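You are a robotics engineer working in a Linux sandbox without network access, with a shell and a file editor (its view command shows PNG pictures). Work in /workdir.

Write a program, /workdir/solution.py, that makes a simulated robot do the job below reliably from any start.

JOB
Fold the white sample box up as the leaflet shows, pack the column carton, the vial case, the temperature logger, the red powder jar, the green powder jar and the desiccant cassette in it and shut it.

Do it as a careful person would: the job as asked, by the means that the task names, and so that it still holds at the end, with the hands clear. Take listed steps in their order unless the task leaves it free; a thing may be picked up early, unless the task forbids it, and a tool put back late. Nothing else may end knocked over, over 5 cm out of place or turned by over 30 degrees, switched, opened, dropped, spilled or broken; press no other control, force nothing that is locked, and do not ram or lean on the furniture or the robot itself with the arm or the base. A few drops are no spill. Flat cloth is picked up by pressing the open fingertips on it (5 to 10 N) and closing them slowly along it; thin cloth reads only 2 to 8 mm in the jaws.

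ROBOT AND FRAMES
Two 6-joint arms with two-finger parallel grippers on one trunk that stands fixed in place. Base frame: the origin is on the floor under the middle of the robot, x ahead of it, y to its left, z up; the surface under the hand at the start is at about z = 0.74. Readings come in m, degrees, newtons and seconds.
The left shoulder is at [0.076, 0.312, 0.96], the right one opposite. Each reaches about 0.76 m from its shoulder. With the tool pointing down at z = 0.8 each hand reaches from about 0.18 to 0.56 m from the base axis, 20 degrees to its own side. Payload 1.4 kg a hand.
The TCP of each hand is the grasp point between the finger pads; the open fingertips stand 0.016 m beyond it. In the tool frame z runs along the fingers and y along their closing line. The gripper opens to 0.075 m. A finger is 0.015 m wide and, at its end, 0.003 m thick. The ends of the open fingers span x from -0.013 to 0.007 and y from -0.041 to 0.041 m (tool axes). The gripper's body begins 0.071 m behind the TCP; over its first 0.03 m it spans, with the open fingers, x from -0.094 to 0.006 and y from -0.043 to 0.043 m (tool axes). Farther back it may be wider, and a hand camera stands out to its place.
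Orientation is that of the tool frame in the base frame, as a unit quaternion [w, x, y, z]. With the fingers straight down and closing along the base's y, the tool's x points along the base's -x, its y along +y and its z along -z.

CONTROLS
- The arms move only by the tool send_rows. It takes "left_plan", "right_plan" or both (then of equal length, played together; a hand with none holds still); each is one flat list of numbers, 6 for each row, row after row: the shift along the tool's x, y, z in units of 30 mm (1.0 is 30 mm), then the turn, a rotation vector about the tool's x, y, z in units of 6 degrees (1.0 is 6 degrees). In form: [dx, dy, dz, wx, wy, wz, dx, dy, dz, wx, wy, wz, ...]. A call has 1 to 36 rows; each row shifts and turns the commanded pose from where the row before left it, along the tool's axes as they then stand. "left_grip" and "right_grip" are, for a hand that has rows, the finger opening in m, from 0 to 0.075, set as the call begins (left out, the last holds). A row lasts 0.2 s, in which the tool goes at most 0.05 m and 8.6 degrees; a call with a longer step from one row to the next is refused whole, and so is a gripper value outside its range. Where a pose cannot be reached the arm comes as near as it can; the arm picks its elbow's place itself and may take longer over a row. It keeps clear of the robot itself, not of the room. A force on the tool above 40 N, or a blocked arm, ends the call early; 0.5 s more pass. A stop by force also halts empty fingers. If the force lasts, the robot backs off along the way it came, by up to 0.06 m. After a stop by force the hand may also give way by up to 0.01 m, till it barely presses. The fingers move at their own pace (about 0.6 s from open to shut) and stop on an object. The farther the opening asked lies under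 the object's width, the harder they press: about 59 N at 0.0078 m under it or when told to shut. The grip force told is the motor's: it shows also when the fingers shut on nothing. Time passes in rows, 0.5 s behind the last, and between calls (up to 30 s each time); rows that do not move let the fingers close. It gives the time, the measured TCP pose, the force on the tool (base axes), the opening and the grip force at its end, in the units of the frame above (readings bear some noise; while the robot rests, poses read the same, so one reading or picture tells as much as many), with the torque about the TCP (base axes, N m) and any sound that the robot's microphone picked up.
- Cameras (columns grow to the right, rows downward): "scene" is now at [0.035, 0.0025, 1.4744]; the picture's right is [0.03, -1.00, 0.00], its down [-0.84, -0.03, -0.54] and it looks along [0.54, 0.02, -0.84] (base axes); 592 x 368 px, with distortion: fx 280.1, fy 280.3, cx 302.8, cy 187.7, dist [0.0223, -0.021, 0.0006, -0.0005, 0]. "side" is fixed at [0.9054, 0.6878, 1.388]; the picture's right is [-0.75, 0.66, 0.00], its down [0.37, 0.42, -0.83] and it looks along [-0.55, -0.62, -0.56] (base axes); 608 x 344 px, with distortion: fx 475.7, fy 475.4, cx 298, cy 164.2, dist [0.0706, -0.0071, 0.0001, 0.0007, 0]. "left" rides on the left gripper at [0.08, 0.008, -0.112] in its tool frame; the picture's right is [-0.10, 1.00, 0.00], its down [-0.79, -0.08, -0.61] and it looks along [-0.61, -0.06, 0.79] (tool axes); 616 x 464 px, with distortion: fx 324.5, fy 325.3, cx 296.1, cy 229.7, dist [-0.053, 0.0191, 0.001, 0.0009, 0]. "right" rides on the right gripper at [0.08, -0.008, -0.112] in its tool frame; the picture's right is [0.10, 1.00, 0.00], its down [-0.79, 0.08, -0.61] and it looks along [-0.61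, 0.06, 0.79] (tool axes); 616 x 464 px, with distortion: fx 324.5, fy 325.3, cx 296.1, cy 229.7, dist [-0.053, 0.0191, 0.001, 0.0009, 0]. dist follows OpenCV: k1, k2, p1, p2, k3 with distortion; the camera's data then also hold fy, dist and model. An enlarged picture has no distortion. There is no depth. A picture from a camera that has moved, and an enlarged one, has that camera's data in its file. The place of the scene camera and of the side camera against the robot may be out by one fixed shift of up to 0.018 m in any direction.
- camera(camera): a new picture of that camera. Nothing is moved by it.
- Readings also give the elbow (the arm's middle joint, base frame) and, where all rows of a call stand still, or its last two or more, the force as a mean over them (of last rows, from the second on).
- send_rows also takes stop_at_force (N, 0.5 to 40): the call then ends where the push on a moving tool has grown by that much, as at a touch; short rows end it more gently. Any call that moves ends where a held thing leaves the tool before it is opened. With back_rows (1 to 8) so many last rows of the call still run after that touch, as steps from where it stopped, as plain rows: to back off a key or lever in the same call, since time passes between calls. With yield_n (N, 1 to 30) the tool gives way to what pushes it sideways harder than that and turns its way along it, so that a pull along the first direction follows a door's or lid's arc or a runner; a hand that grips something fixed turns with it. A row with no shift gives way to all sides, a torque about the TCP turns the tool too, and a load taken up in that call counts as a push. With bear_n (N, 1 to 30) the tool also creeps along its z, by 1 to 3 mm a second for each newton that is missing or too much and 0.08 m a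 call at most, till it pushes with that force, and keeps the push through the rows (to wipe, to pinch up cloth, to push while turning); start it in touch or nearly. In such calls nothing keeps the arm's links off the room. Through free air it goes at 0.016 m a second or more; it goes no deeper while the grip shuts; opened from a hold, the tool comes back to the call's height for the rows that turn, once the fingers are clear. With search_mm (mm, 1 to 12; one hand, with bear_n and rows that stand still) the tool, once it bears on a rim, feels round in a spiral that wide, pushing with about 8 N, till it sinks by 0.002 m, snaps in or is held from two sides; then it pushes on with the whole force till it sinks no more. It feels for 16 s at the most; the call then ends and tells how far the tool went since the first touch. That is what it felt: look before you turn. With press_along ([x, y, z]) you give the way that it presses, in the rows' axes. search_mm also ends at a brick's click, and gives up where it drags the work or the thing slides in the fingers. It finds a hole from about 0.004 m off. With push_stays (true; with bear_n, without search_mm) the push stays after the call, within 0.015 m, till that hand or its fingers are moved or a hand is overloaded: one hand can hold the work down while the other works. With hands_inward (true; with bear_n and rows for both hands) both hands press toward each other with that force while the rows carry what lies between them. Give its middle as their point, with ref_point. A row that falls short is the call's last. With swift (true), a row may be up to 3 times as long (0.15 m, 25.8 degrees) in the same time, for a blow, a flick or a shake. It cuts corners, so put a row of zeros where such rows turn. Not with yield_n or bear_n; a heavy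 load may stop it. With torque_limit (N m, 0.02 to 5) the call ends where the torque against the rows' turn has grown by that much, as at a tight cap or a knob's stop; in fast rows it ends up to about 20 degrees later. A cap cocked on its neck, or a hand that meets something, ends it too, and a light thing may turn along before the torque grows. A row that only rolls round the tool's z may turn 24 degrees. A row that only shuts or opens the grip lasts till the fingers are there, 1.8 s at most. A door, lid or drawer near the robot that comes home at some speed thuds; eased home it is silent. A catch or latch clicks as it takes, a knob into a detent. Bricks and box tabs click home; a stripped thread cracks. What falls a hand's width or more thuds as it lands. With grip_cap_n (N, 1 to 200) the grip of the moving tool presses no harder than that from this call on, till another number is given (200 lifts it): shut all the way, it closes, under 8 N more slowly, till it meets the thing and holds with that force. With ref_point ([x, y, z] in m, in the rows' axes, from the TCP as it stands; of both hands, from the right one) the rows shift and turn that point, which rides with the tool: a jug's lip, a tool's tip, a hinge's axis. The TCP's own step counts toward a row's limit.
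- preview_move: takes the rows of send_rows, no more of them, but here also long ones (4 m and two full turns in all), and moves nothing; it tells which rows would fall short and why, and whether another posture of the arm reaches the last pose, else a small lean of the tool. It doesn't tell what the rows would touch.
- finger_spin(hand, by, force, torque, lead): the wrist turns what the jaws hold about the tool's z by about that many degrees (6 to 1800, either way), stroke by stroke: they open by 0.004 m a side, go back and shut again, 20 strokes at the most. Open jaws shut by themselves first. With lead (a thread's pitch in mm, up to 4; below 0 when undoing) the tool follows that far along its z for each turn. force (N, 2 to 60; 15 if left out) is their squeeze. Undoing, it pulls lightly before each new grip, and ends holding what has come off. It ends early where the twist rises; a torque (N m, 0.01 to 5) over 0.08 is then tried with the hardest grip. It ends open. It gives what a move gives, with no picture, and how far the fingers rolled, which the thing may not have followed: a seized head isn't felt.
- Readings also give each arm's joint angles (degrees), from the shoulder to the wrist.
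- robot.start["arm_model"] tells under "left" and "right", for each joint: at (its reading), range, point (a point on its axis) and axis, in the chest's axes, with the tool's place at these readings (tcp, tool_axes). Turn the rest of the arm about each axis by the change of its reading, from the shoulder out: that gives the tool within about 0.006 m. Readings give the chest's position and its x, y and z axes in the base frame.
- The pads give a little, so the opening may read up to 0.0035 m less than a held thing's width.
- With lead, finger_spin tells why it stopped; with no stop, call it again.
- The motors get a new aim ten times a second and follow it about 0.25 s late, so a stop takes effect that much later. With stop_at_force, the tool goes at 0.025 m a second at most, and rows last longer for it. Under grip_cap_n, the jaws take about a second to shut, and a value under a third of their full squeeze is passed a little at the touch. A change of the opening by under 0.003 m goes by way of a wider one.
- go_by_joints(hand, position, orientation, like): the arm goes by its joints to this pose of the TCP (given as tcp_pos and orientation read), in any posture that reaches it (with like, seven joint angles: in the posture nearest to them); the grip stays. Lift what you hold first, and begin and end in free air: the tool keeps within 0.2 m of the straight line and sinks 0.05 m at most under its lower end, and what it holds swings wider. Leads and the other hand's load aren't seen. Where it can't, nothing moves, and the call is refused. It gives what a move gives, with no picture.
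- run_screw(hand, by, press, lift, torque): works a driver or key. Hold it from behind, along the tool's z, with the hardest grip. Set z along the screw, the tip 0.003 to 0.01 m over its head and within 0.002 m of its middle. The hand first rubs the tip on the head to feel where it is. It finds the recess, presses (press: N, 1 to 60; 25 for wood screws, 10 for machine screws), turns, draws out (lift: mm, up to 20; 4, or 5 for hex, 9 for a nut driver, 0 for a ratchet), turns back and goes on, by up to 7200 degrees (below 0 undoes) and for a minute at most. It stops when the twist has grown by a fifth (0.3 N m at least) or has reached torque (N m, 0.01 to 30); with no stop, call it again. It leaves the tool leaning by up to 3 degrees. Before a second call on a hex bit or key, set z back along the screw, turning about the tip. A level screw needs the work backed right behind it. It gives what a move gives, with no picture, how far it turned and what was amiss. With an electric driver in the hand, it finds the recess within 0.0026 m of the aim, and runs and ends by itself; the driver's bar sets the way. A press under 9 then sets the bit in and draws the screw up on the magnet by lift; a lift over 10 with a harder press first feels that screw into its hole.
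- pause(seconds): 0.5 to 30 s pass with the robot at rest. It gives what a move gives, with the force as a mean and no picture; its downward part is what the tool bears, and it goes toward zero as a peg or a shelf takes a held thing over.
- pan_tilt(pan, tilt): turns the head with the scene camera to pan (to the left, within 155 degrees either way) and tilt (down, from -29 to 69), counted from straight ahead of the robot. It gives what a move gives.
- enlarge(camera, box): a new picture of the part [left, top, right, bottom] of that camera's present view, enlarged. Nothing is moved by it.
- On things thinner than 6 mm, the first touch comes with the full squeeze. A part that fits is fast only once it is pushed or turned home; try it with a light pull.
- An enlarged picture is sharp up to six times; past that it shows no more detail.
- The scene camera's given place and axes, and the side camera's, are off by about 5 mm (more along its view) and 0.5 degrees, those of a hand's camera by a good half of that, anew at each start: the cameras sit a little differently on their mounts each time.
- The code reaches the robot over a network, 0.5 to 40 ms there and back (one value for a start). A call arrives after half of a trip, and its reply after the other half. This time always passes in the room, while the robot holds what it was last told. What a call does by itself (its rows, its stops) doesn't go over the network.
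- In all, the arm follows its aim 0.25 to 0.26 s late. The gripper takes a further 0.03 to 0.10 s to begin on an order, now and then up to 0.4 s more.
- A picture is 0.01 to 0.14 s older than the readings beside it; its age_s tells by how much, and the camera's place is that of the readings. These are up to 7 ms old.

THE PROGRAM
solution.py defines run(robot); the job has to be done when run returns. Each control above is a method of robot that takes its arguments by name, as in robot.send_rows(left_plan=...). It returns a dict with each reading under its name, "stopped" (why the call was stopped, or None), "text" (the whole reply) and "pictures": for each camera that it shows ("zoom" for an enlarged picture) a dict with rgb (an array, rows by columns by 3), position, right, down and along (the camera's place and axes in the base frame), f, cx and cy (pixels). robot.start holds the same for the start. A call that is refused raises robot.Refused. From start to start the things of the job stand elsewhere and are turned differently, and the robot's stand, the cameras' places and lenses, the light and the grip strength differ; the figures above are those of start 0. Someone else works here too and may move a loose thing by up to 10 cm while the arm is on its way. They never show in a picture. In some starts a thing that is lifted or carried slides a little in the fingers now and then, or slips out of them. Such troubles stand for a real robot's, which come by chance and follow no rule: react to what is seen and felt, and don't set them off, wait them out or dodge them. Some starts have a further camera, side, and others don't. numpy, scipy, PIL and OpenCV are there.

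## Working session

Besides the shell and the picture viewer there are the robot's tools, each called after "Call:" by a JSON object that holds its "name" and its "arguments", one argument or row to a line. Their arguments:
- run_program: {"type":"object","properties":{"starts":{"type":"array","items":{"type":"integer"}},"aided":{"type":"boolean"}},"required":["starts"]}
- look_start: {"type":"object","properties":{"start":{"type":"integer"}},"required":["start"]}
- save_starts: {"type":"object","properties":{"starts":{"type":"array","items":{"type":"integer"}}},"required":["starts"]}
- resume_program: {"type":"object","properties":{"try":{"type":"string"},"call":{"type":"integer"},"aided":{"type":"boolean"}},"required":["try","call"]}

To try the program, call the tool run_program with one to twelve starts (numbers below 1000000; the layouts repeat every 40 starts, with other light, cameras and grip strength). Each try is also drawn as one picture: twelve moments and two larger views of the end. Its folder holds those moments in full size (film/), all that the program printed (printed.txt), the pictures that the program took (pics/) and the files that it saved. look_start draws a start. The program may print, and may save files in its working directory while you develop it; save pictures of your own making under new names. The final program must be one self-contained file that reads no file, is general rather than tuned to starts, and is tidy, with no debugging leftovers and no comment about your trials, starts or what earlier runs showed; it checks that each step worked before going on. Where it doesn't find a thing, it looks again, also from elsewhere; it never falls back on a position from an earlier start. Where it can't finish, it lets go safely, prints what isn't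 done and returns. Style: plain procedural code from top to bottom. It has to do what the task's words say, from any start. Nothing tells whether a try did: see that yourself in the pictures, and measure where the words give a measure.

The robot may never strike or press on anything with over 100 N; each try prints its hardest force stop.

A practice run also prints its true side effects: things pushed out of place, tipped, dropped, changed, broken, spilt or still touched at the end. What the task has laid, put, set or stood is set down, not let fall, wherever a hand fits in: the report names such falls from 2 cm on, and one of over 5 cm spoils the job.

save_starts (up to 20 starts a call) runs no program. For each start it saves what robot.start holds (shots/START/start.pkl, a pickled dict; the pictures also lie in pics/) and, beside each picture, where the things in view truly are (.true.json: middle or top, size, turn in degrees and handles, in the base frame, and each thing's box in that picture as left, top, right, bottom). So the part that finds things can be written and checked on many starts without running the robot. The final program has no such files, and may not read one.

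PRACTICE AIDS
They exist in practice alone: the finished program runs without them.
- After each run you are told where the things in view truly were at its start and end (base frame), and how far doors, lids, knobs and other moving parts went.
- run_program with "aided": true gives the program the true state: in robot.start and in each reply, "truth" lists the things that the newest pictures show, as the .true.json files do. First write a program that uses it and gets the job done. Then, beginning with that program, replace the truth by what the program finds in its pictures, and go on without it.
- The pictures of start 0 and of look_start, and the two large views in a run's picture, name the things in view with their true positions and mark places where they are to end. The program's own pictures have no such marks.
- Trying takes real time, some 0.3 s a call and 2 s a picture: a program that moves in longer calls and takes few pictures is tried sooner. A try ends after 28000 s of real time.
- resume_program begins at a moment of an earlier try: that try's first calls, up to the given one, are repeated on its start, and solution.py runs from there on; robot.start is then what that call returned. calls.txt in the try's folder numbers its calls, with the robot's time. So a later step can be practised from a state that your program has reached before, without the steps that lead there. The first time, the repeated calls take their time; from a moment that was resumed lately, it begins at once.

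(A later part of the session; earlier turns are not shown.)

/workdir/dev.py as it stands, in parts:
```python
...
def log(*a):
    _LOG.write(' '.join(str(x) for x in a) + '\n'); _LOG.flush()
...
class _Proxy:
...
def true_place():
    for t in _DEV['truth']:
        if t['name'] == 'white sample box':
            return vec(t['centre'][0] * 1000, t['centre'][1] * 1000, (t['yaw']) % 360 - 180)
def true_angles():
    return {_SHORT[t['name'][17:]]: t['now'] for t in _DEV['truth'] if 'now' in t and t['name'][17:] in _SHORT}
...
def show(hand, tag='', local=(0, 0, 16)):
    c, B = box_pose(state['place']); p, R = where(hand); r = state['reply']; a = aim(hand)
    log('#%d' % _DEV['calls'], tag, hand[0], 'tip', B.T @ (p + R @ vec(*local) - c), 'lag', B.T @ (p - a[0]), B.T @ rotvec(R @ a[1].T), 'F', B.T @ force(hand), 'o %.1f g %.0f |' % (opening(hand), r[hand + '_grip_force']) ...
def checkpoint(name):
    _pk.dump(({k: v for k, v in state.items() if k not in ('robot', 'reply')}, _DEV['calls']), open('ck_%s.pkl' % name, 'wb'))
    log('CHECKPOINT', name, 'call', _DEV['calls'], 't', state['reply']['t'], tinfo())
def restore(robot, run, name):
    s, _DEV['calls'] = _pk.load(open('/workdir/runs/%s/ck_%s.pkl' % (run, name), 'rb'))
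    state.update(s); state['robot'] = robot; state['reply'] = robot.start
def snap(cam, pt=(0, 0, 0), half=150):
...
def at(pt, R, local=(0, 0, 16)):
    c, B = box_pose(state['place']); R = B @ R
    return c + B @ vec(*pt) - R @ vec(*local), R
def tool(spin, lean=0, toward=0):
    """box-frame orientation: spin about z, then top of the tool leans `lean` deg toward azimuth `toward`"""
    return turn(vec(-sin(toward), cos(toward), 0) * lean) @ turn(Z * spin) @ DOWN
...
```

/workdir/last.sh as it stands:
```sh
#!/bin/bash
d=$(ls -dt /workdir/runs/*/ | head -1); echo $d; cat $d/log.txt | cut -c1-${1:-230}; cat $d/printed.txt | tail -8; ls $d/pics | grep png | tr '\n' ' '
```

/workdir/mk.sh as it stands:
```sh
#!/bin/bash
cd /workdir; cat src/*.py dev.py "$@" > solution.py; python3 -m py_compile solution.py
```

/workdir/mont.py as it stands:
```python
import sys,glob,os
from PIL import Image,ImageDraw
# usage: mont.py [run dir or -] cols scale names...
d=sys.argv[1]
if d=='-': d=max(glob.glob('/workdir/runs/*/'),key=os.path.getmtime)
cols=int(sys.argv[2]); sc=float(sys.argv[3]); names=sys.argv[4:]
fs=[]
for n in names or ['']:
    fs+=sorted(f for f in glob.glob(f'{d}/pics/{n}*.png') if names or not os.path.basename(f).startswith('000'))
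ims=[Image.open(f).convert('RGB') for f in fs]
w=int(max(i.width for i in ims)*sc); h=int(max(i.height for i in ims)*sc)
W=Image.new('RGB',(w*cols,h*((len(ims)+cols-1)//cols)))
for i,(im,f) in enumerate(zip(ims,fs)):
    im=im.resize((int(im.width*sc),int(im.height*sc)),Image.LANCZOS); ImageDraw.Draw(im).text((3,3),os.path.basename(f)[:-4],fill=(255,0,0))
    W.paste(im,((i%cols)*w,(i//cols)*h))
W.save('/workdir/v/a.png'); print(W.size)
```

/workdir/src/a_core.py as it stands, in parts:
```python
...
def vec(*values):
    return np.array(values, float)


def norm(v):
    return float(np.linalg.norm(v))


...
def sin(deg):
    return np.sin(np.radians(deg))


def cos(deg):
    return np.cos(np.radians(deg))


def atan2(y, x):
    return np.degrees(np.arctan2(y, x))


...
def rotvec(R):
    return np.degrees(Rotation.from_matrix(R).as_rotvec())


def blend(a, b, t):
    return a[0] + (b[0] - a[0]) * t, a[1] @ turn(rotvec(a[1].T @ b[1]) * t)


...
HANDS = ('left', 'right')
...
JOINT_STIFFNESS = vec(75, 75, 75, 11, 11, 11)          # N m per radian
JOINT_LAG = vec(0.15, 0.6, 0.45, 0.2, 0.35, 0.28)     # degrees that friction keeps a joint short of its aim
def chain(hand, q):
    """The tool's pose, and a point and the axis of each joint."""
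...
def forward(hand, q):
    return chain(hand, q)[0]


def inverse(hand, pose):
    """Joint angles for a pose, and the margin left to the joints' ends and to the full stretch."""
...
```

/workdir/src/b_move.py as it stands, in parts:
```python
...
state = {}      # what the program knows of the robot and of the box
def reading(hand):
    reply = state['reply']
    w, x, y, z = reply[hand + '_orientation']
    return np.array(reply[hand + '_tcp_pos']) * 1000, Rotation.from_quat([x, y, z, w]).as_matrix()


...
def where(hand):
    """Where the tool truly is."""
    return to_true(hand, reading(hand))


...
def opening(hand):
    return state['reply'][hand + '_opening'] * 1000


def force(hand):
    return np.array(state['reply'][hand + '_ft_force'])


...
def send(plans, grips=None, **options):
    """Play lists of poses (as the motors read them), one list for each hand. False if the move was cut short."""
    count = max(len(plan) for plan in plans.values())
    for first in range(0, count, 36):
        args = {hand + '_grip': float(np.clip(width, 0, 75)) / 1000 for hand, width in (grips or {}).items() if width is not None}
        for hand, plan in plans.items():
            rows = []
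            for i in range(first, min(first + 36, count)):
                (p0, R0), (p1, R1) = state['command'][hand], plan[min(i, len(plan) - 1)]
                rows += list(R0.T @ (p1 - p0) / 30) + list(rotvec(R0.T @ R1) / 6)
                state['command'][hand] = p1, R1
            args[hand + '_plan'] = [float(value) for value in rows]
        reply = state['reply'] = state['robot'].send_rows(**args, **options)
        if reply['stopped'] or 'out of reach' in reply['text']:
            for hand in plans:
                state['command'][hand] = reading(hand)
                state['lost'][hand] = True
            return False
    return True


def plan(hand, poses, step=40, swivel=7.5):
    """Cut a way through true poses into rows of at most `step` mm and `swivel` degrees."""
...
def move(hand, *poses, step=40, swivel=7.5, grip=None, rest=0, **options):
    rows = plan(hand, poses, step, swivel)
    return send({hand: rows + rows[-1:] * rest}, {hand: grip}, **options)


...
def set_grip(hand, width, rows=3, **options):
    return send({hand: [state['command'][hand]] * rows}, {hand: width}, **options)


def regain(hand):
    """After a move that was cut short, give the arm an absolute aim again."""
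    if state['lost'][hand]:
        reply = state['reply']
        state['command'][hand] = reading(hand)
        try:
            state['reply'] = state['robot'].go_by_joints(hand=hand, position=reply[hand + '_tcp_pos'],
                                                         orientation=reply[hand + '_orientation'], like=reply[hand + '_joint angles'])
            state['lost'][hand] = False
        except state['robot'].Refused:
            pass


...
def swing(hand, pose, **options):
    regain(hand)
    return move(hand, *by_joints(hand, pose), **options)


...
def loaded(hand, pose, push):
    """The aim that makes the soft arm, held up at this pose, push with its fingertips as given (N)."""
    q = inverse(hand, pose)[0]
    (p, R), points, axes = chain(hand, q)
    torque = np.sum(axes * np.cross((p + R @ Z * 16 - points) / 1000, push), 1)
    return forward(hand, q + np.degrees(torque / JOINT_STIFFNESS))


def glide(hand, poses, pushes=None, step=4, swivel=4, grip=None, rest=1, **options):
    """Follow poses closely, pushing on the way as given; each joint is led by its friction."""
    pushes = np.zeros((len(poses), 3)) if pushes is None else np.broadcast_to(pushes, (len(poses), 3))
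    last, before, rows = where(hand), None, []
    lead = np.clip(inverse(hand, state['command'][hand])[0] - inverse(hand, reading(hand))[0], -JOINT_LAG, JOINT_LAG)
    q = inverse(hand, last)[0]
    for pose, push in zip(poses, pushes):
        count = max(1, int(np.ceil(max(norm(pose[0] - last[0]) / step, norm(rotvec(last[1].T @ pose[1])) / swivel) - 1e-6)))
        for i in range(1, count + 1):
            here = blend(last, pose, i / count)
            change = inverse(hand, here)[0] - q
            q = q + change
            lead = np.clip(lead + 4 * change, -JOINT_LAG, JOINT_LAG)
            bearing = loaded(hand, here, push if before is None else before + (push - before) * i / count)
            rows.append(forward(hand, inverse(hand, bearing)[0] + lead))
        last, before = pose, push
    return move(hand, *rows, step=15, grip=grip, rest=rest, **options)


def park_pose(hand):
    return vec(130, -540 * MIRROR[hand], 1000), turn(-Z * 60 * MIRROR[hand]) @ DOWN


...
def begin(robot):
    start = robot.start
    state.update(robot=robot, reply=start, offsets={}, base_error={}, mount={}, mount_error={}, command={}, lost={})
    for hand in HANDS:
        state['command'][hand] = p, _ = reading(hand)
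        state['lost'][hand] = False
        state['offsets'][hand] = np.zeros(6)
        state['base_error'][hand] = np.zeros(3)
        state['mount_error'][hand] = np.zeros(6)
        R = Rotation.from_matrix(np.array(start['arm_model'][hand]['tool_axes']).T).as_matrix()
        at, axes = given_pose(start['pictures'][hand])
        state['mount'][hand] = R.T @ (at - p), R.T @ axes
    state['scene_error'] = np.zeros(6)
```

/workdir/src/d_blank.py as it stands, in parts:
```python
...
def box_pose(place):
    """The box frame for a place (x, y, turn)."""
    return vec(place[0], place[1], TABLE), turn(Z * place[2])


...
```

Call:
{"name": "resume_program", "arguments": {
  "try": "012_start17",
  "call": 40,
  "aided": true
}}

```text
start 17: the program ran to its end; ended at 138 s after 31 calls; force stops 0; side effects: sample box is still touched; picture: runs/013_start17/film.png
truly, at the start (base frame, m): white sample box middle [0.433, -0.177, 0.741], turned 175.0 degrees; column carton middle [0.537, 0.143, 0.754], turned -93.0 degrees; white sample box inside top [0.433, -0.178, 0.743], turned 175.0 degrees; vial case middle [0.471, 0.191, 0.754], turned -102.0 degrees; temperature logger middle [0.462, 0.098, 0.752], turned -16.0 degrees; red powder jar middle [0.4, 0.206, 0.754], turned -96.0 degrees; green powder jar middle [0.39, 0.107, 0.754], turned -96.0 degrees; desiccant cassette middle [0.338, 0.162, 0.753], turned -101.0 degrees; steel sample tray middle [0.437, 0.152, 0.746], turned -96.0 degrees; white sample box right front ear middle [0.317, -0.054, 0.741], turned to -0.0 degrees (shut 90.0, open 0.0); white sample box right side middle [0.307, -0.166, 0.741], turned to 0.0 degrees (shut 90.0, open 0.0); white sample box inner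 wall middle [0.446, -0.012, 0.741], turned to -0.0 degrees (shut 90.0, open 0.0); white sample box wall top middle [0.444, -0.039, 0.741], turned to -0.0 degrees (shut 90.0, open 0.0); white sample box front wall middle [0.442, -0.066, 0.741], turned to -0.0 degrees (shut 90.0, open 0.0); white sample box right back ear middle [0.299, -0.276, 0.741], turned to 0.0 degrees (shut 90.0, open 0.0); white sample box back wall middle [0.424, -0.287, 0.741], turned to -0.0 degrees (shut 90.0, open 0.0)
truly, at the end (base frame, m): white sample box middle [0.489, -0.188, 0.741], turned -162.0 degrees; column carton middle [0.537, 0.143, 0.754], turned -93.0 degrees; white sample box inside top [0.49, -0.19, 0.743], turned -162.0 degrees; vial case middle [0.471, 0.191, 0.754], turned -102.0 degrees; temperature logger middle [0.462, 0.098, 0.752], turned -16.0 degrees; red powder jar middle [0.4, 0.206, 0.754], turned -96.0 degrees; green powder jar middle [0.39, 0.107, 0.754], turned -96.0 degrees; desiccant cassette middle [0.338, 0.162, 0.753], turned -101.0 degrees; white sample box front wall middle [0.456, -0.082, 0.742], turned to 0.2 degrees (shut 90.0, open 0.0); white sample box wall top middle [0.447, -0.056, 0.742], turned to -0.0 degrees (shut 90.0, open 0.0); white sample box right side middle [0.369, -0.226, 0.742], turned to 0.0 degrees (shut 90.0, open 0.0); white sample box right back ear middle [0.403, -0.331, 0.742], turned to 0.0 degrees (shut 90.0, open 0.0); white sample box inner wall middle [0.439, -0.031, 0.742], turned to -0.0 degrees (shut 90.0, open 0.0); white sample box left front ear middle [0.575, -0.043, 0.742], turned to 0.5 degrees (shut 90.0, open 0.0); white sample box left side middle [0.609, -0.15, 0.742], turned to 0.1 degrees (shut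 90.0, open 0.0); white sample box back wall middle [0.522, -0.294, 0.741], turned to 0.0 degrees (shut 90.0, open 0.0)
truly, parts that move: white sample box right front ear turns from 90 (shut) to 0 (open) degrees: -0 at the start, -0 to 0.1 on the way, 0.1 at the end; white sample box right side turns from 90 (shut) to 0 (open) degrees: 0 at the start, 0 to 1.4 on the way, 0 at the end; white sample box inner wall turns from 90 (shut) to 0 (open) degrees: -0 at the start, -0 to -0 on the way, -0 at the end; white sample box wall top turns from 90 (shut) to 0 (open) degrees: -0 at the start, -0 to -0 on the way, -0 at the end; white sample box front wall turns from 90 (shut) to 0 (open) degrees: -0 at the start, -0 to 0.6 on the way, 0.2 at the end; white sample box right back ear turns from 90 (shut) to 0 (open) degrees: 0 at the start, 0 to 0 on the way, 0 at the end; white sample box back wall turns from 90 (shut) to 0 (open) degrees: -0 at the start, -0 to 0.1 on the way, 0 at the end; white sample box right lid wing turns from 90 (shut) to 0 (open) degrees: 0 at the start, 0 to 0 on the way, 0 at the end
```

```bash
cd /workdir; ./last.sh
```

```text
/workdir/runs/013_start17/
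-- 8 8 3 10
#42 down r tip [-153.8  -51.1    0.7] lag [-2.3 -1.2  1.7] [-0.1  0.4 -0.1] F [-1.4 -1.1 -0.3] o 75.0 g 0 |  box [ 433. -177.   -5.]
#43 in r tip [-147.6  -50.8    0.9] lag [-22.4  -8.9  -4.1] [-1.6  4.6 -0.3] F [-4.2 -0.5  1.7] o 75.0 g 0 |  box [ 433. -177.   -4.]
#44 push r tip [-142.2  -52.5    1.3] lag [-42.4 -20.9 -12.7] [-4.1  9.7 -0.5] F [-5.1 -0.3  4.5] o 75.0 g 0 |  box [ 437. -177.   -4.]
#45 arc r tip [-91.4 -33.8  26.3] lag [-3.4 -1.2 -4.4] [-0.3  0.9 -0.1] F [-0.9 -0.1 -0.1] o 75.0 g 0 | nS=1 box [ 450. -181.    1.]
-- 8 8 3 3
#48 down r tip [-158.3  -52.1    0.5] lag [-0.6  1.3  3.4] [ 0.4  0.2 -0.1] F [-0.5  0.6  3.1] o 75.0 g 0 | nS=1 box [ 450. -181.    1.]
#49 in r tip [-148.1  -53.6    1.1] lag [-25.9  -8.   -5.5] [-1.4  5.3 -0.4] F [-3.6 -1.  -0.1] o 75.0 g 0 | nS=1 box [ 450. -181.    1.]
#50 push r tip [-142.5  -55.3    1.5] lag [-48.4 -20.5 -15.7] [-4.2 10.6 -0.9] F [-4.8 -1.8  1.1] o 75.0 g 0 | nS=1 box [ 454. -181.    2.]
#51 arc r tip [-87.1 -38.4  27.9] lag [-3.4 -2.2 -4.6] [-0.2  0.7 -0.3] F [ 0.2  0.1 -1.5] o 75.0 g 0 |  box [ 464. -181.    5.]
-- 18 8 3 10
#54 down r tip [-158.5  -51.5    0.3] lag [-4.5 -1.3  1.3] [0.1 0.8 0.3] F [-2.7 -0.3  5.9] o 75.0 g 0 |  box [ 464. -181.    5.]
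#55 in r tip [-147.4  -52.3    1.4] lag [-24.2  -5.7  -9. ] [-0.9  5.6 -0.3] F [-4.9  0.3  1.3] o 75.0 g 0 |  box [ 465. -182.    6.]
#56 push r tip [-139.4  -50.8    2.3] lag [-41.8 -14.8 -23.2] [-2.9  9.8 -0.9] F [-4.5 -1.4 -0.6] o 75.0 g 0 |  box [ 471. -184.    9.]
#57 arc r tip [-89.8 -39.6  32. ] lag [-3.  -1.3 -4.5] [ 0.   0.7 -0.3] F [ 1.2 -0.2  0. ] o 75.0 g 0 | nS=1 box [ 474. -185.   10.]
-- 18 12 5 10
#60 down r tip [-157.   -50.8    0.2] lag [1.8 0.2 3.7] [ 0.4 -0.1 -0.1] F [-0.6  0.   5.5] o 75.0 g 0 | nS=1 box [ 474. -185.   10.]
#61 in r tip [-148.9  -51.6    1.4] lag [-26.4  -3.5  -9.7] [-0.5  5.7 -0.5] F [-4.4  0.3  3.3] o 75.0 g 0 |  box [ 474. -185.   10.]
#62 push r tip [-68.2 -39.4  27.7] lag [-2.5 -3.6 -3.9] [-0.   1.2 -1. ] F [2.2 0.5 0. ] o 75.0 g 0 |  box [ 489. -188.   18.]
#63 arc r tip [ -2.3 -40.6   6.6] lag [ 7.  -0.2  6.5] [ 0.  -1.   0.2] F [-0.1  0.2  1.8] o 75.0 g 0 |  box [ 489. -188.   18.]
-- 25 8 3 10
#66 down r tip [-159.4  -50.5    0.3] lag [-6.9 -0.2  0.8] [ 0.3  0.9 -0.1] F [-4.3  2.4  8.3] o 75.0 g 0 |  box [ 489. -188.   18.]
#67 in r tip [-120.9  -54.    11.1] lag [-0.1 -2.8  0.3] [ 0.2  0.2 -0.3] F [-0.8  0.2  0.8] o 75.0 g 0 |  box [ 489. -188.   18.]
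#68 push r tip [-94.2 -49.   25.1] lag [ 3.1 -0.8  0.7] [-0.  -0.3  0. ] F [ 0.3 -0.4  0.7] o 75.0 g 0 |  box [ 489. -188.   18.]
#69 arc r tip [-55.  -47.2  11.2] lag [ 4.9 -1.2  5.2] [-0.2 -0.9 -0. ] F [ 0.3 -0.7  1.1] o 75.0 g 0 |  box [ 489. -188.   18.]
CHECKPOINT b call 71 t 138.3  box [ 489. -188.   18.]
092_right.png 
```

```bash
cd /workdir
cat > e8.py <<'E'
def pinch_pose(theta, d, y, extra=0, L=48.5):
    ex, ez = d + L * cos(theta), L * sin(theta) - 2.6
    phi = atan2(ez, ex) + extra; w = np.hypot(ex, ez)
    R = tool(90, phi, 0)
    return at((-101.5 + d, y, 2.6), R, (0, -w / 2, 16)), w
def run(robot):
    robot = _Proxy(robot); restore(robot, '008_start17', 'cal')
    d, y = 16, -20
    first = True
    for N, cap, dth in [(20, 10, 3), (25, 20, 3)]:
        state['place'] = true_place() + (0, 0.7, 0.3)
        log('--', N, cap, dth)
        (p, R), w = pinch_pose(0, d + 5, y, -2, 53.5)
        if first: swing('right', (p + Z * 60, R), grip=75); first = False
        glide('right', [(p + Z * 30, R), (p + Z * 6, R)], step=15, grip=75); show('right', 'above')
        glide('right', [(p, R), (p, R)], [(0, 0, 0), (0, 0, -4)]); show('right', 'down')
        set_grip('right', 0, rows=6, grip_cap_n=3); show('right', 'shut'); 
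        d = opening('right') - 48.5
        p, R = where('right')
        glide('right', [(p, R)], (0, 0, -N)); show('right', 'press')
        set_grip('right', 0, rows=4, grip_cap_n=cap); show('right', 'shut'); snap('right')
        state['place'] = true_place() + (0, 0.7, 0.3)
        d = opening('right') - 48.5
        for th in (4, 8, 12, 18, 25, 35):
            glide('right', [pinch_pose(th, d, y)[0]], (0, 0, -N), swivel=dth, rest=0); show('right', 'th %d' % th)
            if th >= 12 and true_angles()['nS'] < 2: break
        snap('right')
        if true_angles()['nS'] > 15: break
        p, R = where('right'); d = 16
        glide('right', [(p, R), (p + Z * 30, R)], step=15)
    checkpoint('b')
E
./mk.sh e8.py
```

```text
(no output)
```

Call:
{"name": "resume_program", "arguments": {
  "try": "008_start17",
  "call": 34,
  "aided": true
}}

```text
start 17: the program ran to its end; ended at 111 s after 28 calls; force stops 2, the hardest at 40 N; side effects: sample box right side is still touched; picture: runs/014_start17/film.png
truly, at the start (base frame, m): white sample box middle [0.433, -0.177, 0.741], turned 175.0 degrees; column carton middle [0.537, 0.143, 0.754], turned -93.0 degrees; white sample box inside top [0.433, -0.178, 0.743], turned 175.0 degrees; vial case middle [0.471, 0.191, 0.754], turned -102.0 degrees; temperature logger middle [0.462, 0.098, 0.752], turned -16.0 degrees; red powder jar middle [0.4, 0.206, 0.754], turned -96.0 degrees; green powder jar middle [0.39, 0.107, 0.754], turned -96.0 degrees; desiccant cassette middle [0.338, 0.162, 0.753], turned -101.0 degrees; steel sample tray middle [0.437, 0.152, 0.746], turned -96.0 degrees; white sample box right front ear middle [0.317, -0.054, 0.741], turned to -0.0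 degrees (shut 90.0, open 0.0); white sample box right side middle [0.307, -0.166, 0.741], turned to 0.0 degrees (shut 90.0, open 0.0); white sample box inner wall middle [0.446, -0.012, 0.741], turned to -0.0 degrees (shut 90.0, open 0.0); white sample box wall top middle [0.444, -0.039, 0.741], turned to -0.0 degrees (shut 90.0, open 0.0); white sample box front wall middle [0.442, -0.066, 0.741], turned to -0.0 degrees (shut 90.0, open 0.0); white sample box right back ear middle [0.299, -0.276, 0.741], turned to 0.0 degrees (shut 90.0, open 0.0); white sample box back wall middle [0.424, -0.287, 0.741], turned to -0.0 degrees (shut 90.0, open 0.0)
truly, at the end (base frame, m): white sample box middle [0.433, -0.176, 0.741], turned 176.0 degrees; column carton middle [0.537, 0.143, 0.754], turned -93.0 degrees; white sample box inside top [0.433, -0.178, 0.743], turned 176.0 degrees; vial case middle [0.471, 0.191, 0.754], turned -102.0 degrees; temperature logger middle [0.462, 0.098, 0.752], turned -16.0 degrees; red powder jar middle [0.4, 0.206, 0.754], turned -96.0 degrees; green powder jar middle [0.39, 0.107, 0.754], turned -96.0 degrees; desiccant cassette middle [0.338, 0.162, 0.753], turned -101.0 degrees; white sample box right side middle [0.313, -0.168, 0.757], turned to 40.4 degrees (shut 90.0, open 0.0); white sample box right back ear middle [0.305, -0.278, 0.757], turned to 0.1 degrees (shut 90.0, open 0.0); white sample box right front ear middle [0.321, -0.056, 0.757], turned to -0.0 degrees (shut 90.0, open 0.0); white sample box back wall middle [0.425, -0.287, 0.741], turned to 0.2 degrees (shut 90.0, open 0.0); white sample box front wall middle [0.441, -0.066, 0.742], turned to 0.1 degrees (shut 90.0, open 0.0); white sample box wall top middle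 [0.443, -0.038, 0.742], turned to -0.0 degrees (shut 90.0, open 0.0); white sample box right lid wing middle [0.302, -0.387, 0.742], turned to 0.0 degrees (shut 90.0, open 0.0); white sample box inner wall middle [0.445, -0.012, 0.742], turned to -0.0 degrees (shut 90.0, open 0.0)
truly, parts that move: white sample box right front ear turns from 90 (shut) to 0 (open) degrees: -0 at the start, -0 to -0 on the way, -0 at the end; white sample box right side turns from 90 (shut) to 0 (open) degrees: 0 at the start, 0 to 40.4 on the way, 40.4 at the end; white sample box inner wall turns from 90 (shut) to 0 (open) degrees: -0 at the start, -0 to -0 on the way, -0 at the end; white sample box wall top turns from 90 (shut) to 0 (open) degrees: -0 at the start, -0 to -0 on the way, -0 at the end; white sample box front wall turns from 90 (shut) to 0 (open) degrees: -0 at the start, -0 to 0.1 on the way, 0.1 at the end; white sample box right back ear turns from 90 (shut) to 0 (open) degrees: 0 at the start, 0 to 0.1 on the way, 0.1 at the end; white sample box back wall turns from 90 (shut) to 0 (open) degrees: -0 at the start, -0 to 0.2 on the way, 0.2 at the end; white sample box right lid wing turns from 90 (shut) to 0 (open) degrees: 0 at the start, 0 to 0 on the way, 0 at the end
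```

```bash
cd /workdir; ./last.sh
```

```text
/workdir/runs/014_start17/
-- 20 10 3
#36 above r tip [-120.7  -21.     3.5] lag [0.3 2.2 1. ] [ 0.6 -0.2 -0.4] F [ 0.4 -0.5  1. ] o 75.0 g 0 |  box [ 433. -177.   -5.]
#37 down r tip [-119.8  -21.9    1.8] lag [ 0.9 -0.9  8.4] [-0.3 -0.4 -0.2] F [-1.5 -1.2  9. ] o 75.0 g 0 |  box [ 433. -177.   -5.]
#38 shut r tip [-121.9  -21.8    1. ] lag [-1.  -0.9  7.6] [-0.2  0.2 -0.4] F [-2.9 -0.1  9. ] o 56.3 g 6 |  box [ 431. -176.   -5.]
#39 press r tip [-123.8  -19.9   -1.1] lag [26.9  7.8 24.6] [-0.3 -6.   0.3] F [ 0.3  0.  23.2] o 56.3 g 5 |  box [ 431. -176.   -5.]
#40 shut r tip [-124.   -20.1   -1.2] lag [26.7  7.6 24.5] [-0.4 -6.   0.1] F [-0.8  0.3 22.4] o 55.4 g 7 |  box [ 431. -176.   -5.]
#42 th 4 r tip [-121.   -21.9    0.3] lag [20.4 -0.2 22.9] [-2.5 -5.6 -0.2] F [-2.9  1.4 22.7] o 55.4 g 8 | nS=3 box [ 431. -176.   -5.]
#43 th 8 r tip [-120.2  -21.8    2. ] lag [14.9 -2.7 24. ] [-2.9 -4.2 -0.4] F [-4.   0.6 20.4] o 55.2 g 7 | nS=7 box [ 431. -176.   -5.]
#44 th 12 r tip [-119.4  -22.     4. ] lag [ 9.  -5.3 25.9] [-3.2 -2.5 -0.5] F [-3.6 -0.4 21.1] o 54.9 g 10 | nS=11 box [ 431. -176.   -5.]
#45 th 18 r tip [-118.2  -22.     6.4] lag [-0.4 -8.8 29.3] [-3.7 -0.5 -0.8] F [-3.8 -0.  20.3] o 54.4 g 8 | nS=17 box [ 431. -176.   -5.]
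#46 th 25 r tip [-109.3  -20.7    6. ] lag [ -4.1 -11.   31.9] [-4.3  1.  -0.8] F [-0.2 -1.1 18.4] o 34.3 g 0 | nS=2 box [ 430. -176.   -4.]
#47 th 35 r tip [-98.3 -20.1   3.1] lag [-10.2 -14.2  36.6] [-5.1  3.  -1. ] F [-0.1 -1.2 16.2] o 9.0 g 0 | nS=2 box [ 428. -175.   -4.]
  #49 STOP stopped in row 2 (right hand): the force on the tool passed its limit at 40 N (the readings are from after the stop); the commanded pose is now the measured one
-- 25 20 3
  #50 STOP stopped in row 12 (right hand): the force on the tool passed its limit at 40 N (the readings are from after the stop); the commanded pose is now the measured one
#50 above r tip [-117.1  -18.9    3.5] lag [0. 0. 0.] [0. 0. 0.] F [-0.   0.5  1.6] o 74.7 g 0 | nS=2 box [ 436. -178.   -5.]
#51 down r tip [-117.2  -18.7    2.3] lag [5.5 2.1 8.5] [ 0.3 -1.3  0.3] F [-1.5 -1.   8.2] o 74.7 g 0 | nS=2 box [ 436. -178.   -5.]
#52 shut r tip [-119.8  -19.6    1. ] lag [3.1 1.3 7.2] [-0.1 -0.7  0.1] F [-1.3  0.7  8.1] o 43.9 g 6 | nS=2 box [ 433. -176.   -4.]
#53 press r tip [-123.4  -19.8   -3. ] lag [34.4  7.7 27.6] [-0.9 -7.6  0.4] F [-1.4 -0.4 28.6] o 43.9 g 6 | nS=2 box [ 433. -176.   -4.]
#54 shut r tip [-122.9  -19.7   -3.1] lag [34.8  7.8 27.5] [-0.9 -7.7  0.4] F [-2.   0.8 29. ] o 43.2 g 18 | nS=2 box [ 433. -176.   -4.]
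#56 th 4 r tip [-127.7  -17.7   -0.3] lag [24.5  3.5 27.1] [-2.3 -6.5 -0.1] F [-4.2  1.2 27. ] o 43.2 g 17 | nS=6 box [ 433. -176.   -4.]
#57 th 8 r tip [-126.8  -18.     1.6] lag [14.9 -0.8 29.3] [-2.9 -4.5 -0.3] F [-4.5  1.  26.7] o 43.2 g 17 | nS=10 box [ 433. -176.   -4.]
#58 th 12 r tip [-125.6  -17.9    3.7] lag [ 5.3 -4.4 32.7] [-3.5 -2.  -0.7] F [-5.1  1.3 29.1] o 43.2 g 17 | nS=14 box [ 433. -176.   -4.]
#59 th 18 r tip [-123.8  -18.2    6.4] lag [-9.2 -9.7 39.3] [-5.   2.  -1.2] F [-4.1  1.4 28.4] o 43.0 g 17 | nS=21 box [ 433. -176.   -4.]
#60 th 25 r tip [-121.5  -18.3    9.3] lag [-25.3 -14.4  49.9] [-6.3  6.  -2. ] F [-1.   0.6 28.8] o 43.0 g 17 | nS=29 box [ 433. -176.   -4.]
#61 th 35 r tip [-117.8  -18.5   12.1] lag [-43.8 -19.   68.9] [-8.4 11.4 -2.7] F [-2.9  0.9 28.5] o 43.0 g 17 | nS=40 box [ 433. -176.   -4.]
CHECKPOINT b call 62 t 111.2 nS=40 box [ 433. -176.   -4.]
053_right.png 061_right.png 070_right.png 078_right.png 
```

```bash
cd /workdir; python3 - <<'E'
s=open('src/b_move.py').read()
i=s.index('def glide'); j=s.index('def park_pose')
s=s[:i]+'''def glide_rows(hand, poses, pushes=None, step=4, swivel=4):
    """Rows that follow poses closely and push on the way as given; each joint is led by its friction."""
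    pushes = np.zeros((len(poses), 3)) if pushes is None else np.broadcast_to(np.asarray(pushes, float), (len(poses), 3))
    last, before, rows = where(hand), state['push'][hand], []
    lead = np.clip(inverse(hand, state['command'][hand])[0] - inverse(hand, reading(hand))[0], -JOINT_LAG, JOINT_LAG) * (norm(before) == 0)
    q = inverse(hand, last)[0]
    for pose, push in zip(poses, pushes):
        need = max(norm(pose[0] - last[0]) / step, norm(rotvec(last[1].T @ pose[1])) / swivel, norm(push - before) / 4)
        count = max(1, int(np.ceil(need - 1e-6)))
        for i in range(1, count + 1):
            here = blend(last, pose, i / count)
            change = inverse(hand, here)[0] - q
            q = q + change
            lead = np.clip(lead + 4 * change, -JOINT_LAG, JOINT_LAG)
            bearing = loaded(hand, here, before + (push - before) * i / count)
            rows.append(forward(hand, inverse(hand, bearing)[0] + lead))
        last, before = pose, push
    state['push'][hand] = np.array(before)
    return plan(hand, rows, step=max(step, 20) + 10)


def glide(hand, poses, pushes=None, step=4, swivel=4, grip=None, rest=1, **options):
    rows = glide_rows(hand, poses, pushes, step, swivel)
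    return send({hand: rows + rows[-1:] * rest}, {hand: grip}, **options)


'''+s[j:]
s=s.replace("                state['lost'][hand] = True\n","                state['push'][hand] = np.zeros(3)\n                state['lost'][hand] = True\n")
s=s.replace("command={}, lost={})","command={}, push={}, lost={})")
s=s.replace("        state['lost'][hand] = False\n        state['offsets']","        state['lost'][hand] = False\n        state['push'][hand] = np.zeros(3)\n        state['offsets']")
open('src/b_move.py','w').write(s)
s=open('dev.py').read()
s=s.replace("state.update(s); state['robot'] = robot;","state['push'] = {h: np.zeros(3) for h in HANDS}; state.update(s); state['robot'] = robot;")
s+='''def wrist_force(hand):
    """sideways force that the tips exert, from the lag of the soft wrist joints (box axes)"""
    q = inverse(hand, reading(hand))[0]; dq = inverse(hand, state['command'][hand])[0] - q
    (p, R), pts, ax = chain(hand, q)
    J = np.cross(ax, (p + R @ Z * 16 - pts) / 1000); w = 1 / (np.radians(JOINT_LAG) * JOINT_STIFFNESS + 0.02)
    F = np.linalg.lstsq(J * w[:, None], np.radians(dq) * JOINT_STIFFNESS * w, rcond=None)[0]
    return box_pose(state['place'])[1].T @ F
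'''
s=s.replace("'F', B.T @ force(hand),","'F', wrist_force(hand),")
open('dev.py','w').write(s)
E
cat > e9.py <<'E'
def run(robot):
    robot = _Proxy(robot); restore(robot, '014_start17', 'b')
    state['push']['right'] = vec(0, 0, -25)
    p, R = where('right')
    glide('right', [(p, R)], (0, 0, -10)); show('right', 'ease')
    set_grip('right', 75, rows=4); show('right', 'open')
    glide('right', [(p, R), (p + Z * 60, R)], step=10); show('right', 'up')
    robot.pause(seconds=3); show('right', 'later')
    state['place'] = true_place() + (0, 0.7, 0.3)
    RL = tool(30, 35, 110)
    glide('right', [at((-150, -50, 70), tool(90))], step=20, swivel=7)
    swing('left', at((30, 50, 60), RL), grip=0)
    glide('left', [at((30, 50, 8), RL)], step=15); show('left', 'above')
    glide('left', [at((30, 50, 3), RL), at((30, 50, 3), RL)], [(0, 0, 0), (0, 0, -15)]); show('left', 'press')
    snap('scene', (-100, -20, 20), 130); snap('side', (-100, -20, 20), 130)
    checkpoint('c')
E
./mk.sh e9.py
```

```text
(no output)
```

Call:
{"name": "resume_program", "arguments": {
  "try": "014_start17",
  "call": 62,
  "aided": true
}}

```text
start 17: the program ran to its end; ended at 132 s after 10 calls; force stops 2, the hardest at 40 N; side effects: sample box is still touched; picture: runs/015_start17/film.png
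truly, at the start (base frame, m): white sample box middle [0.433, -0.177, 0.741], turned 175.0 degrees; column carton middle [0.537, 0.143, 0.754], turned -93.0 degrees; white sample box inside top [0.433, -0.178, 0.743], turned 175.0 degrees; vial case middle [0.471, 0.191, 0.754], turned -102.0 degrees; temperature logger middle [0.462, 0.098, 0.752], turned -16.0 degrees; red powder jar middle [0.4, 0.206, 0.754], turned -96.0 degrees; green powder jar middle [0.39, 0.107, 0.754], turned -96.0 degrees; desiccant cassette middle [0.338, 0.162, 0.753], turned -101.0 degrees; steel sample tray middle [0.437, 0.152, 0.746], turned -96.0 degrees; white sample box right front ear middle [0.317, -0.054, 0.741], turned to -0.0 degrees (shut 90.0, open 0.0); white sample box right side middle [0.307, -0.166, 0.741], turned to 0.0 degrees (shut 90.0, open 0.0); white sample box inner wall middle [0.446, -0.012, 0.741], turned to -0.0 degrees (shut 90.0, open 0.0); white sample box wall top middle [0.444, -0.039, 0.741], turned to -0.0 degrees (shut 90.0, open 0.0); white sample box front wall middle [0.442, -0.066, 0.741], turned to -0.0 degrees (shut 90.0, open 0.0); white sample box right back ear middle [0.299, -0.276, 0.741], turned to 0.0 degrees (shut 90.0, open 0.0); white sample box back wall middle [0.424, -0.287, 0.741], turned to -0.0 degrees (shut 90.0, open 0.0)
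truly, at the end (base frame, m): white sample box middle [0.435, -0.177, 0.741], turned 176.0 degrees; column carton middle [0.537, 0.143, 0.754], turned -93.0 degrees; white sample box inside top [0.435, -0.179, 0.743], turned 176.0 degrees; vial case middle [0.471, 0.191, 0.754], turned -102.0 degrees; temperature logger middle [0.462, 0.098, 0.752], turned -16.0 degrees; red powder jar middle [0.4, 0.206, 0.754], turned -96.0 degrees; green powder jar middle [0.39, 0.107, 0.754], turned -96.0 degrees; desiccant cassette middle [0.338, 0.162, 0.753], turned -101.0 degrees; white sample box front wall middle [0.443, -0.066, 0.742], turned to 0.1 degrees (shut 90.0, open 0.0); white sample box wall top middle [0.445, -0.039, 0.742], turned to -0.0 degrees (shut 90.0, open 0.0); white sample box right side middle [0.31, -0.168, 0.748], turned to 16.6 degrees (shut 90.0, open 0.0); white sample box right back ear middle [0.303, -0.278, 0.748], turned to 0.1 degrees (shut 90.0, open 0.0); white sample box inner wall middle [0.447, -0.012, 0.742], turned to -0.0 degrees (shut 90.0, open 0.0); white sample box left front ear middle [0.568, -0.074, 0.742], turned to 0.0 degrees (shut 90.0, open 0.0); white sample box left side middle [0.56, -0.186, 0.741], turned to 0.0 degrees (shut 90.0, open 0.0); white sample box right front ear middle [0.319, -0.056, 0.748], turned to -0.0 degrees (shut 90.0, open 0.0)
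truly, parts that move: white sample box right front ear turns from 90 (shut) to 0 (open) degrees: -0 at the start, -0 to -0 on the way, -0 at the end; white sample box right side turns from 90 (shut) to 0 (open) degrees: 0 at the start, 0 to 40.6 on the way, 16.6 at the end; white sample box inner wall turns from 90 (shut) to 0 (open) degrees: -0 at the start, -0 to -0 on the way, -0 at the end; white sample box wall top turns from 90 (shut) to 0 (open) degrees: -0 at the start, -0 to -0 on the way, -0 at the end; white sample box front wall turns from 90 (shut) to 0 (open) degrees: -0 at the start, -0 to 0.1 on the way, 0.1 at the end; white sample box right back ear turns from 90 (shut) to 0 (open) degrees: 0 at the start, 0 to 0.1 on the way, 0.1 at the end; white sample box back wall turns from 90 (shut) to 0 (open) degrees: -0 at the start, -0 to 0.2 on the way, 0 at the end; white sample box right lid wing turns from 90 (shut) to 0 (open) degrees: 0 at the start, 0 to 0.1 on the way, 0.1 at the end
```

```bash
cd /workdir; ./last.sh; python3 mont.py - 2 1
```

```text
/workdir/runs/015_start17/
#63 ease r tip [-119.1  -17.8   15.1] lag [-19.3  -7.4  31.6] [-3.2  5.4 -1.2] F [  0.3   0.1 -11.6] o 43.0 g 16 | nS=41 box [ 433. -176.   -4.]
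#64 open r tip [-128.9  -18.6   24.2] lag [-28.5  -8.2  40.3] [-3.8  8.1 -1.7] F [  0.7  -0.4 -14.4] o 74.0 g 0 | nS=17 box [ 433. -176.   -4.]
#65 up r tip [-117.2  -17.6   70.8] lag [-3.3  1.1 -5.2] [-0.6  1.  -0.1] F [ 1.5 -0.1  2.2] o 75.0 g 0 | nS=17 box [ 435. -177.   -4.]
#66 later r tip [-117.2  -17.6   70.8] lag [-3.3  1.1 -5.2] [-0.6  1.  -0.1] F [ 1.5 -0.1  2.2] o 75.0 g 0 | nS=17 box [ 435. -177.   -4.]
#69 above l tip [33.2 52.5 11.2] lag [4.6 4.5 6.4] [ 0.3 -0.3  0.3] F [ 0.6 -2.4 -1.5] o 0.0 g 35 | nS=17 box [ 435. -177.   -4.]
#70 press l tip [32.9 56.6 -1.1] lag [ 62.3 -53.3  97.7] [-15.  -11.1  -0.4] F [  0.   -2.  -15.9] o 0.0 g 35 | nS=17 box [ 435. -177.   -4.]
CHECKPOINT c call 72 t 132.3 nS=17 box [ 435. -177.   -4.]
079_right.png 091_zoom.png 092_zoom.png (1232, 928)
```

View /workdir/v/a.png

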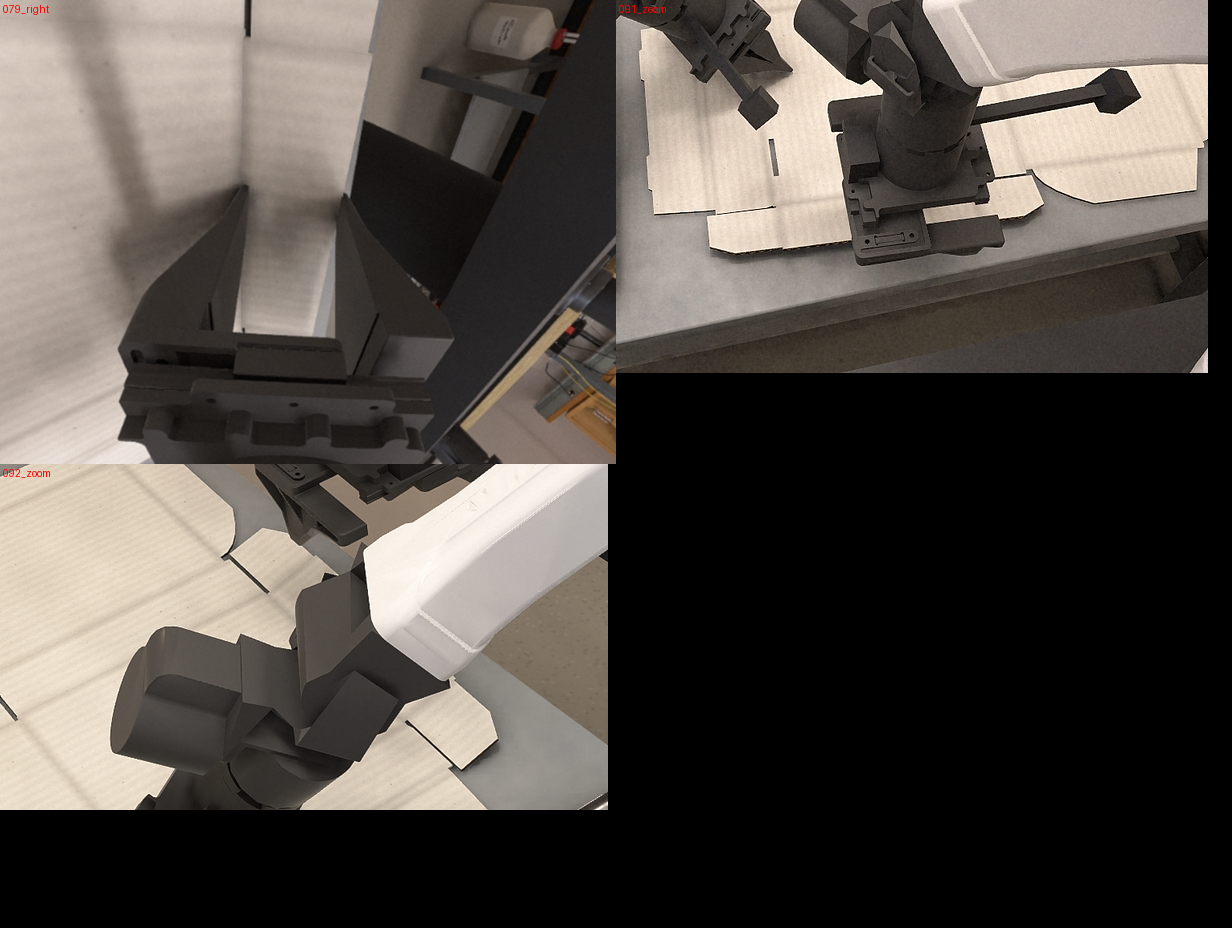

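```bash
cd /workdir; cat > e9.py <<'E'
def run(robot):
    robot = _Proxy(robot); restore(robot, '015_start17', 'c')
    w = 75; loc = (0, w / 2 + 1, 16)
    R = tool(90, 15, 180); y = -50
    glide('right', [at((-162, y, 40), R, loc), at((-160, y, 4), R, loc)], step=10); show('right', 'down', loc)
    glide('right', [at((-145, y, 4), R, loc)], step=3); show('right', 'in', loc)
    def arc(a, r=36): return at((-101.5 - r * cos(a) - 2.5 * sin(a), y, r * sin(a) - 2.5 * cos(a) + 1.3), tool(90, max(15 - a / 5, 0), 180), loc)
    def go(a, r=36, f=1.0):
        c, B = box_pose(state['place']); p, R = arc(a, r)
        move('right', (p, R), step=5, rest=2); show('right', 'arc %d' % a, loc)
    for a in (20, 30, 40, 50, 60, 70, 80, 90, 100, 110, 120):
        go(a, 42 - a / 12)
        state['place'] = true_place() + (0, 0.7, 0.3)
    snap('right')
    for a in (100, 90, 80, 70, 60, 50, 40):
        go(a, 36)
    robot.pause(seconds=10); show('right', 'later', loc)
    checkpoint('d')
E
./mk.sh e9.py
```

```text
(no output)
```

Call:
{"name": "resume_program", "arguments": {
  "try": "015_start17",
  "call": 72,
  "aided": true
}}

```text
start 17: the program ran to its end; ended at 171 s after 22 calls; force stops 0; side effects: sample box is still touched; picture: runs/016_start17/film.png
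truly, at the start (base frame, m): white sample box middle [0.433, -0.177, 0.741], turned 175.0 degrees; column carton middle [0.537, 0.143, 0.754], turned -93.0 degrees; white sample box inside top [0.433, -0.178, 0.743], turned 175.0 degrees; vial case middle [0.471, 0.191, 0.754], turned -102.0 degrees; temperature logger middle [0.462, 0.098, 0.752], turned -16.0 degrees; red powder jar middle [0.4, 0.206, 0.754], turned -96.0 degrees; green powder jar middle [0.39, 0.107, 0.754], turned -96.0 degrees; desiccant cassette middle [0.338, 0.162, 0.753], turned -101.0 degrees; steel sample tray middle [0.437, 0.152, 0.746], turned -96.0 degrees; white sample box right front ear middle [0.317, -0.054, 0.741], turned to -0.0 degrees (shut 90.0, open 0.0); white sample box right side middle [0.307, -0.166, 0.741], turned to 0.0 degrees (shut 90.0, open 0.0); white sample box inner wall middle [0.446, -0.012, 0.741], turned to -0.0 degrees (shut 90.0, open 0.0); white sample box wall top middle [0.444, -0.039, 0.741], turned to -0.0 degrees (shut 90.0, open 0.0); white sample box front wall middle [0.442, -0.066, 0.741], turned to -0.0 degrees (shut 90.0, open 0.0); white sample box right back ear middle [0.299, -0.276, 0.741], turned to 0.0 degrees (shut 90.0, open 0.0); white sample box back wall middle [0.424, -0.287, 0.741], turned to -0.0 degrees (shut 90.0, open 0.0)
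truly, at the end (base frame, m): white sample box middle [0.435, -0.177, 0.741], turned 176.0 degrees; column carton middle [0.537, 0.143, 0.754], turned -93.0 degrees; white sample box inside top [0.435, -0.179, 0.743], turned 176.0 degrees; vial case middle [0.471, 0.191, 0.754], turned -102.0 degrees; temperature logger middle [0.462, 0.098, 0.752], turned -16.0 degrees; red powder jar middle [0.4, 0.206, 0.754], turned -96.0 degrees; green powder jar middle [0.39, 0.107, 0.754], turned -96.0 degrees; desiccant cassette middle [0.338, 0.162, 0.753], turned -101.0 degrees; white sample box front wall middle [0.443, -0.067, 0.742], turned to 0.1 degrees (shut 90.0, open 0.0); white sample box right side middle [0.311, -0.168, 0.749], turned to 18.3 degrees (shut 90.0, open 0.0); white sample box right back ear middle [0.303, -0.278, 0.749], turned to 0.1 degrees (shut 90.0, open 0.0); white sample box wall top middle [0.445, -0.039, 0.742], turned to -0.0 degrees (shut 90.0, open 0.0); white sample box left front ear middle [0.568, -0.074, 0.742], turned to 0.0 degrees (shut 90.0, open 0.0); white sample box inner wall middle [0.447, -0.012, 0.742], turned to -0.0 degrees (shut 90.0, open 0.0); white sample box left side middle [0.56, -0.186, 0.741], turned to 0.0 degrees (shut 90.0, open 0.0); white sample box back wall middle [0.427, -0.288, 0.741], turned to 0.0 degrees (shut 90.0, open 0.0)
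truly, parts that move: white sample box right front ear turns from 90 (shut) to 0 (open) degrees: -0 at the start, -0 to -0 on the way, -0 at the end; white sample box right side turns from 90 (shut) to 0 (open) degrees: 0 at the start, 0 to 40.6 on the way, 18.3 at the end; white sample box inner wall turns from 90 (shut) to 0 (open) degrees: -0 at the start, -0 to -0 on the way, -0 at the end; white sample box wall top turns from 90 (shut) to 0 (open) degrees: -0 at the start, -0 to -0 on the way, -0 at the end; white sample box front wall turns from 90 (shut) to 0 (open) degrees: -0 at the start, -0 to 0.1 on the way, 0.1 at the end; white sample box right back ear turns from 90 (shut) to 0 (open) degrees: 0 at the start, 0 to 0.1 on the way, 0.1 at the end; white sample box back wall turns from 90 (shut) to 0 (open) degrees: -0 at the start, -0 to 0.2 on the way, 0 at the end; white sample box right lid wing turns from 90 (shut) to 0 (open) degrees: 0 at the start, 0 to 0.1 on the way, 0.1 at the end
```

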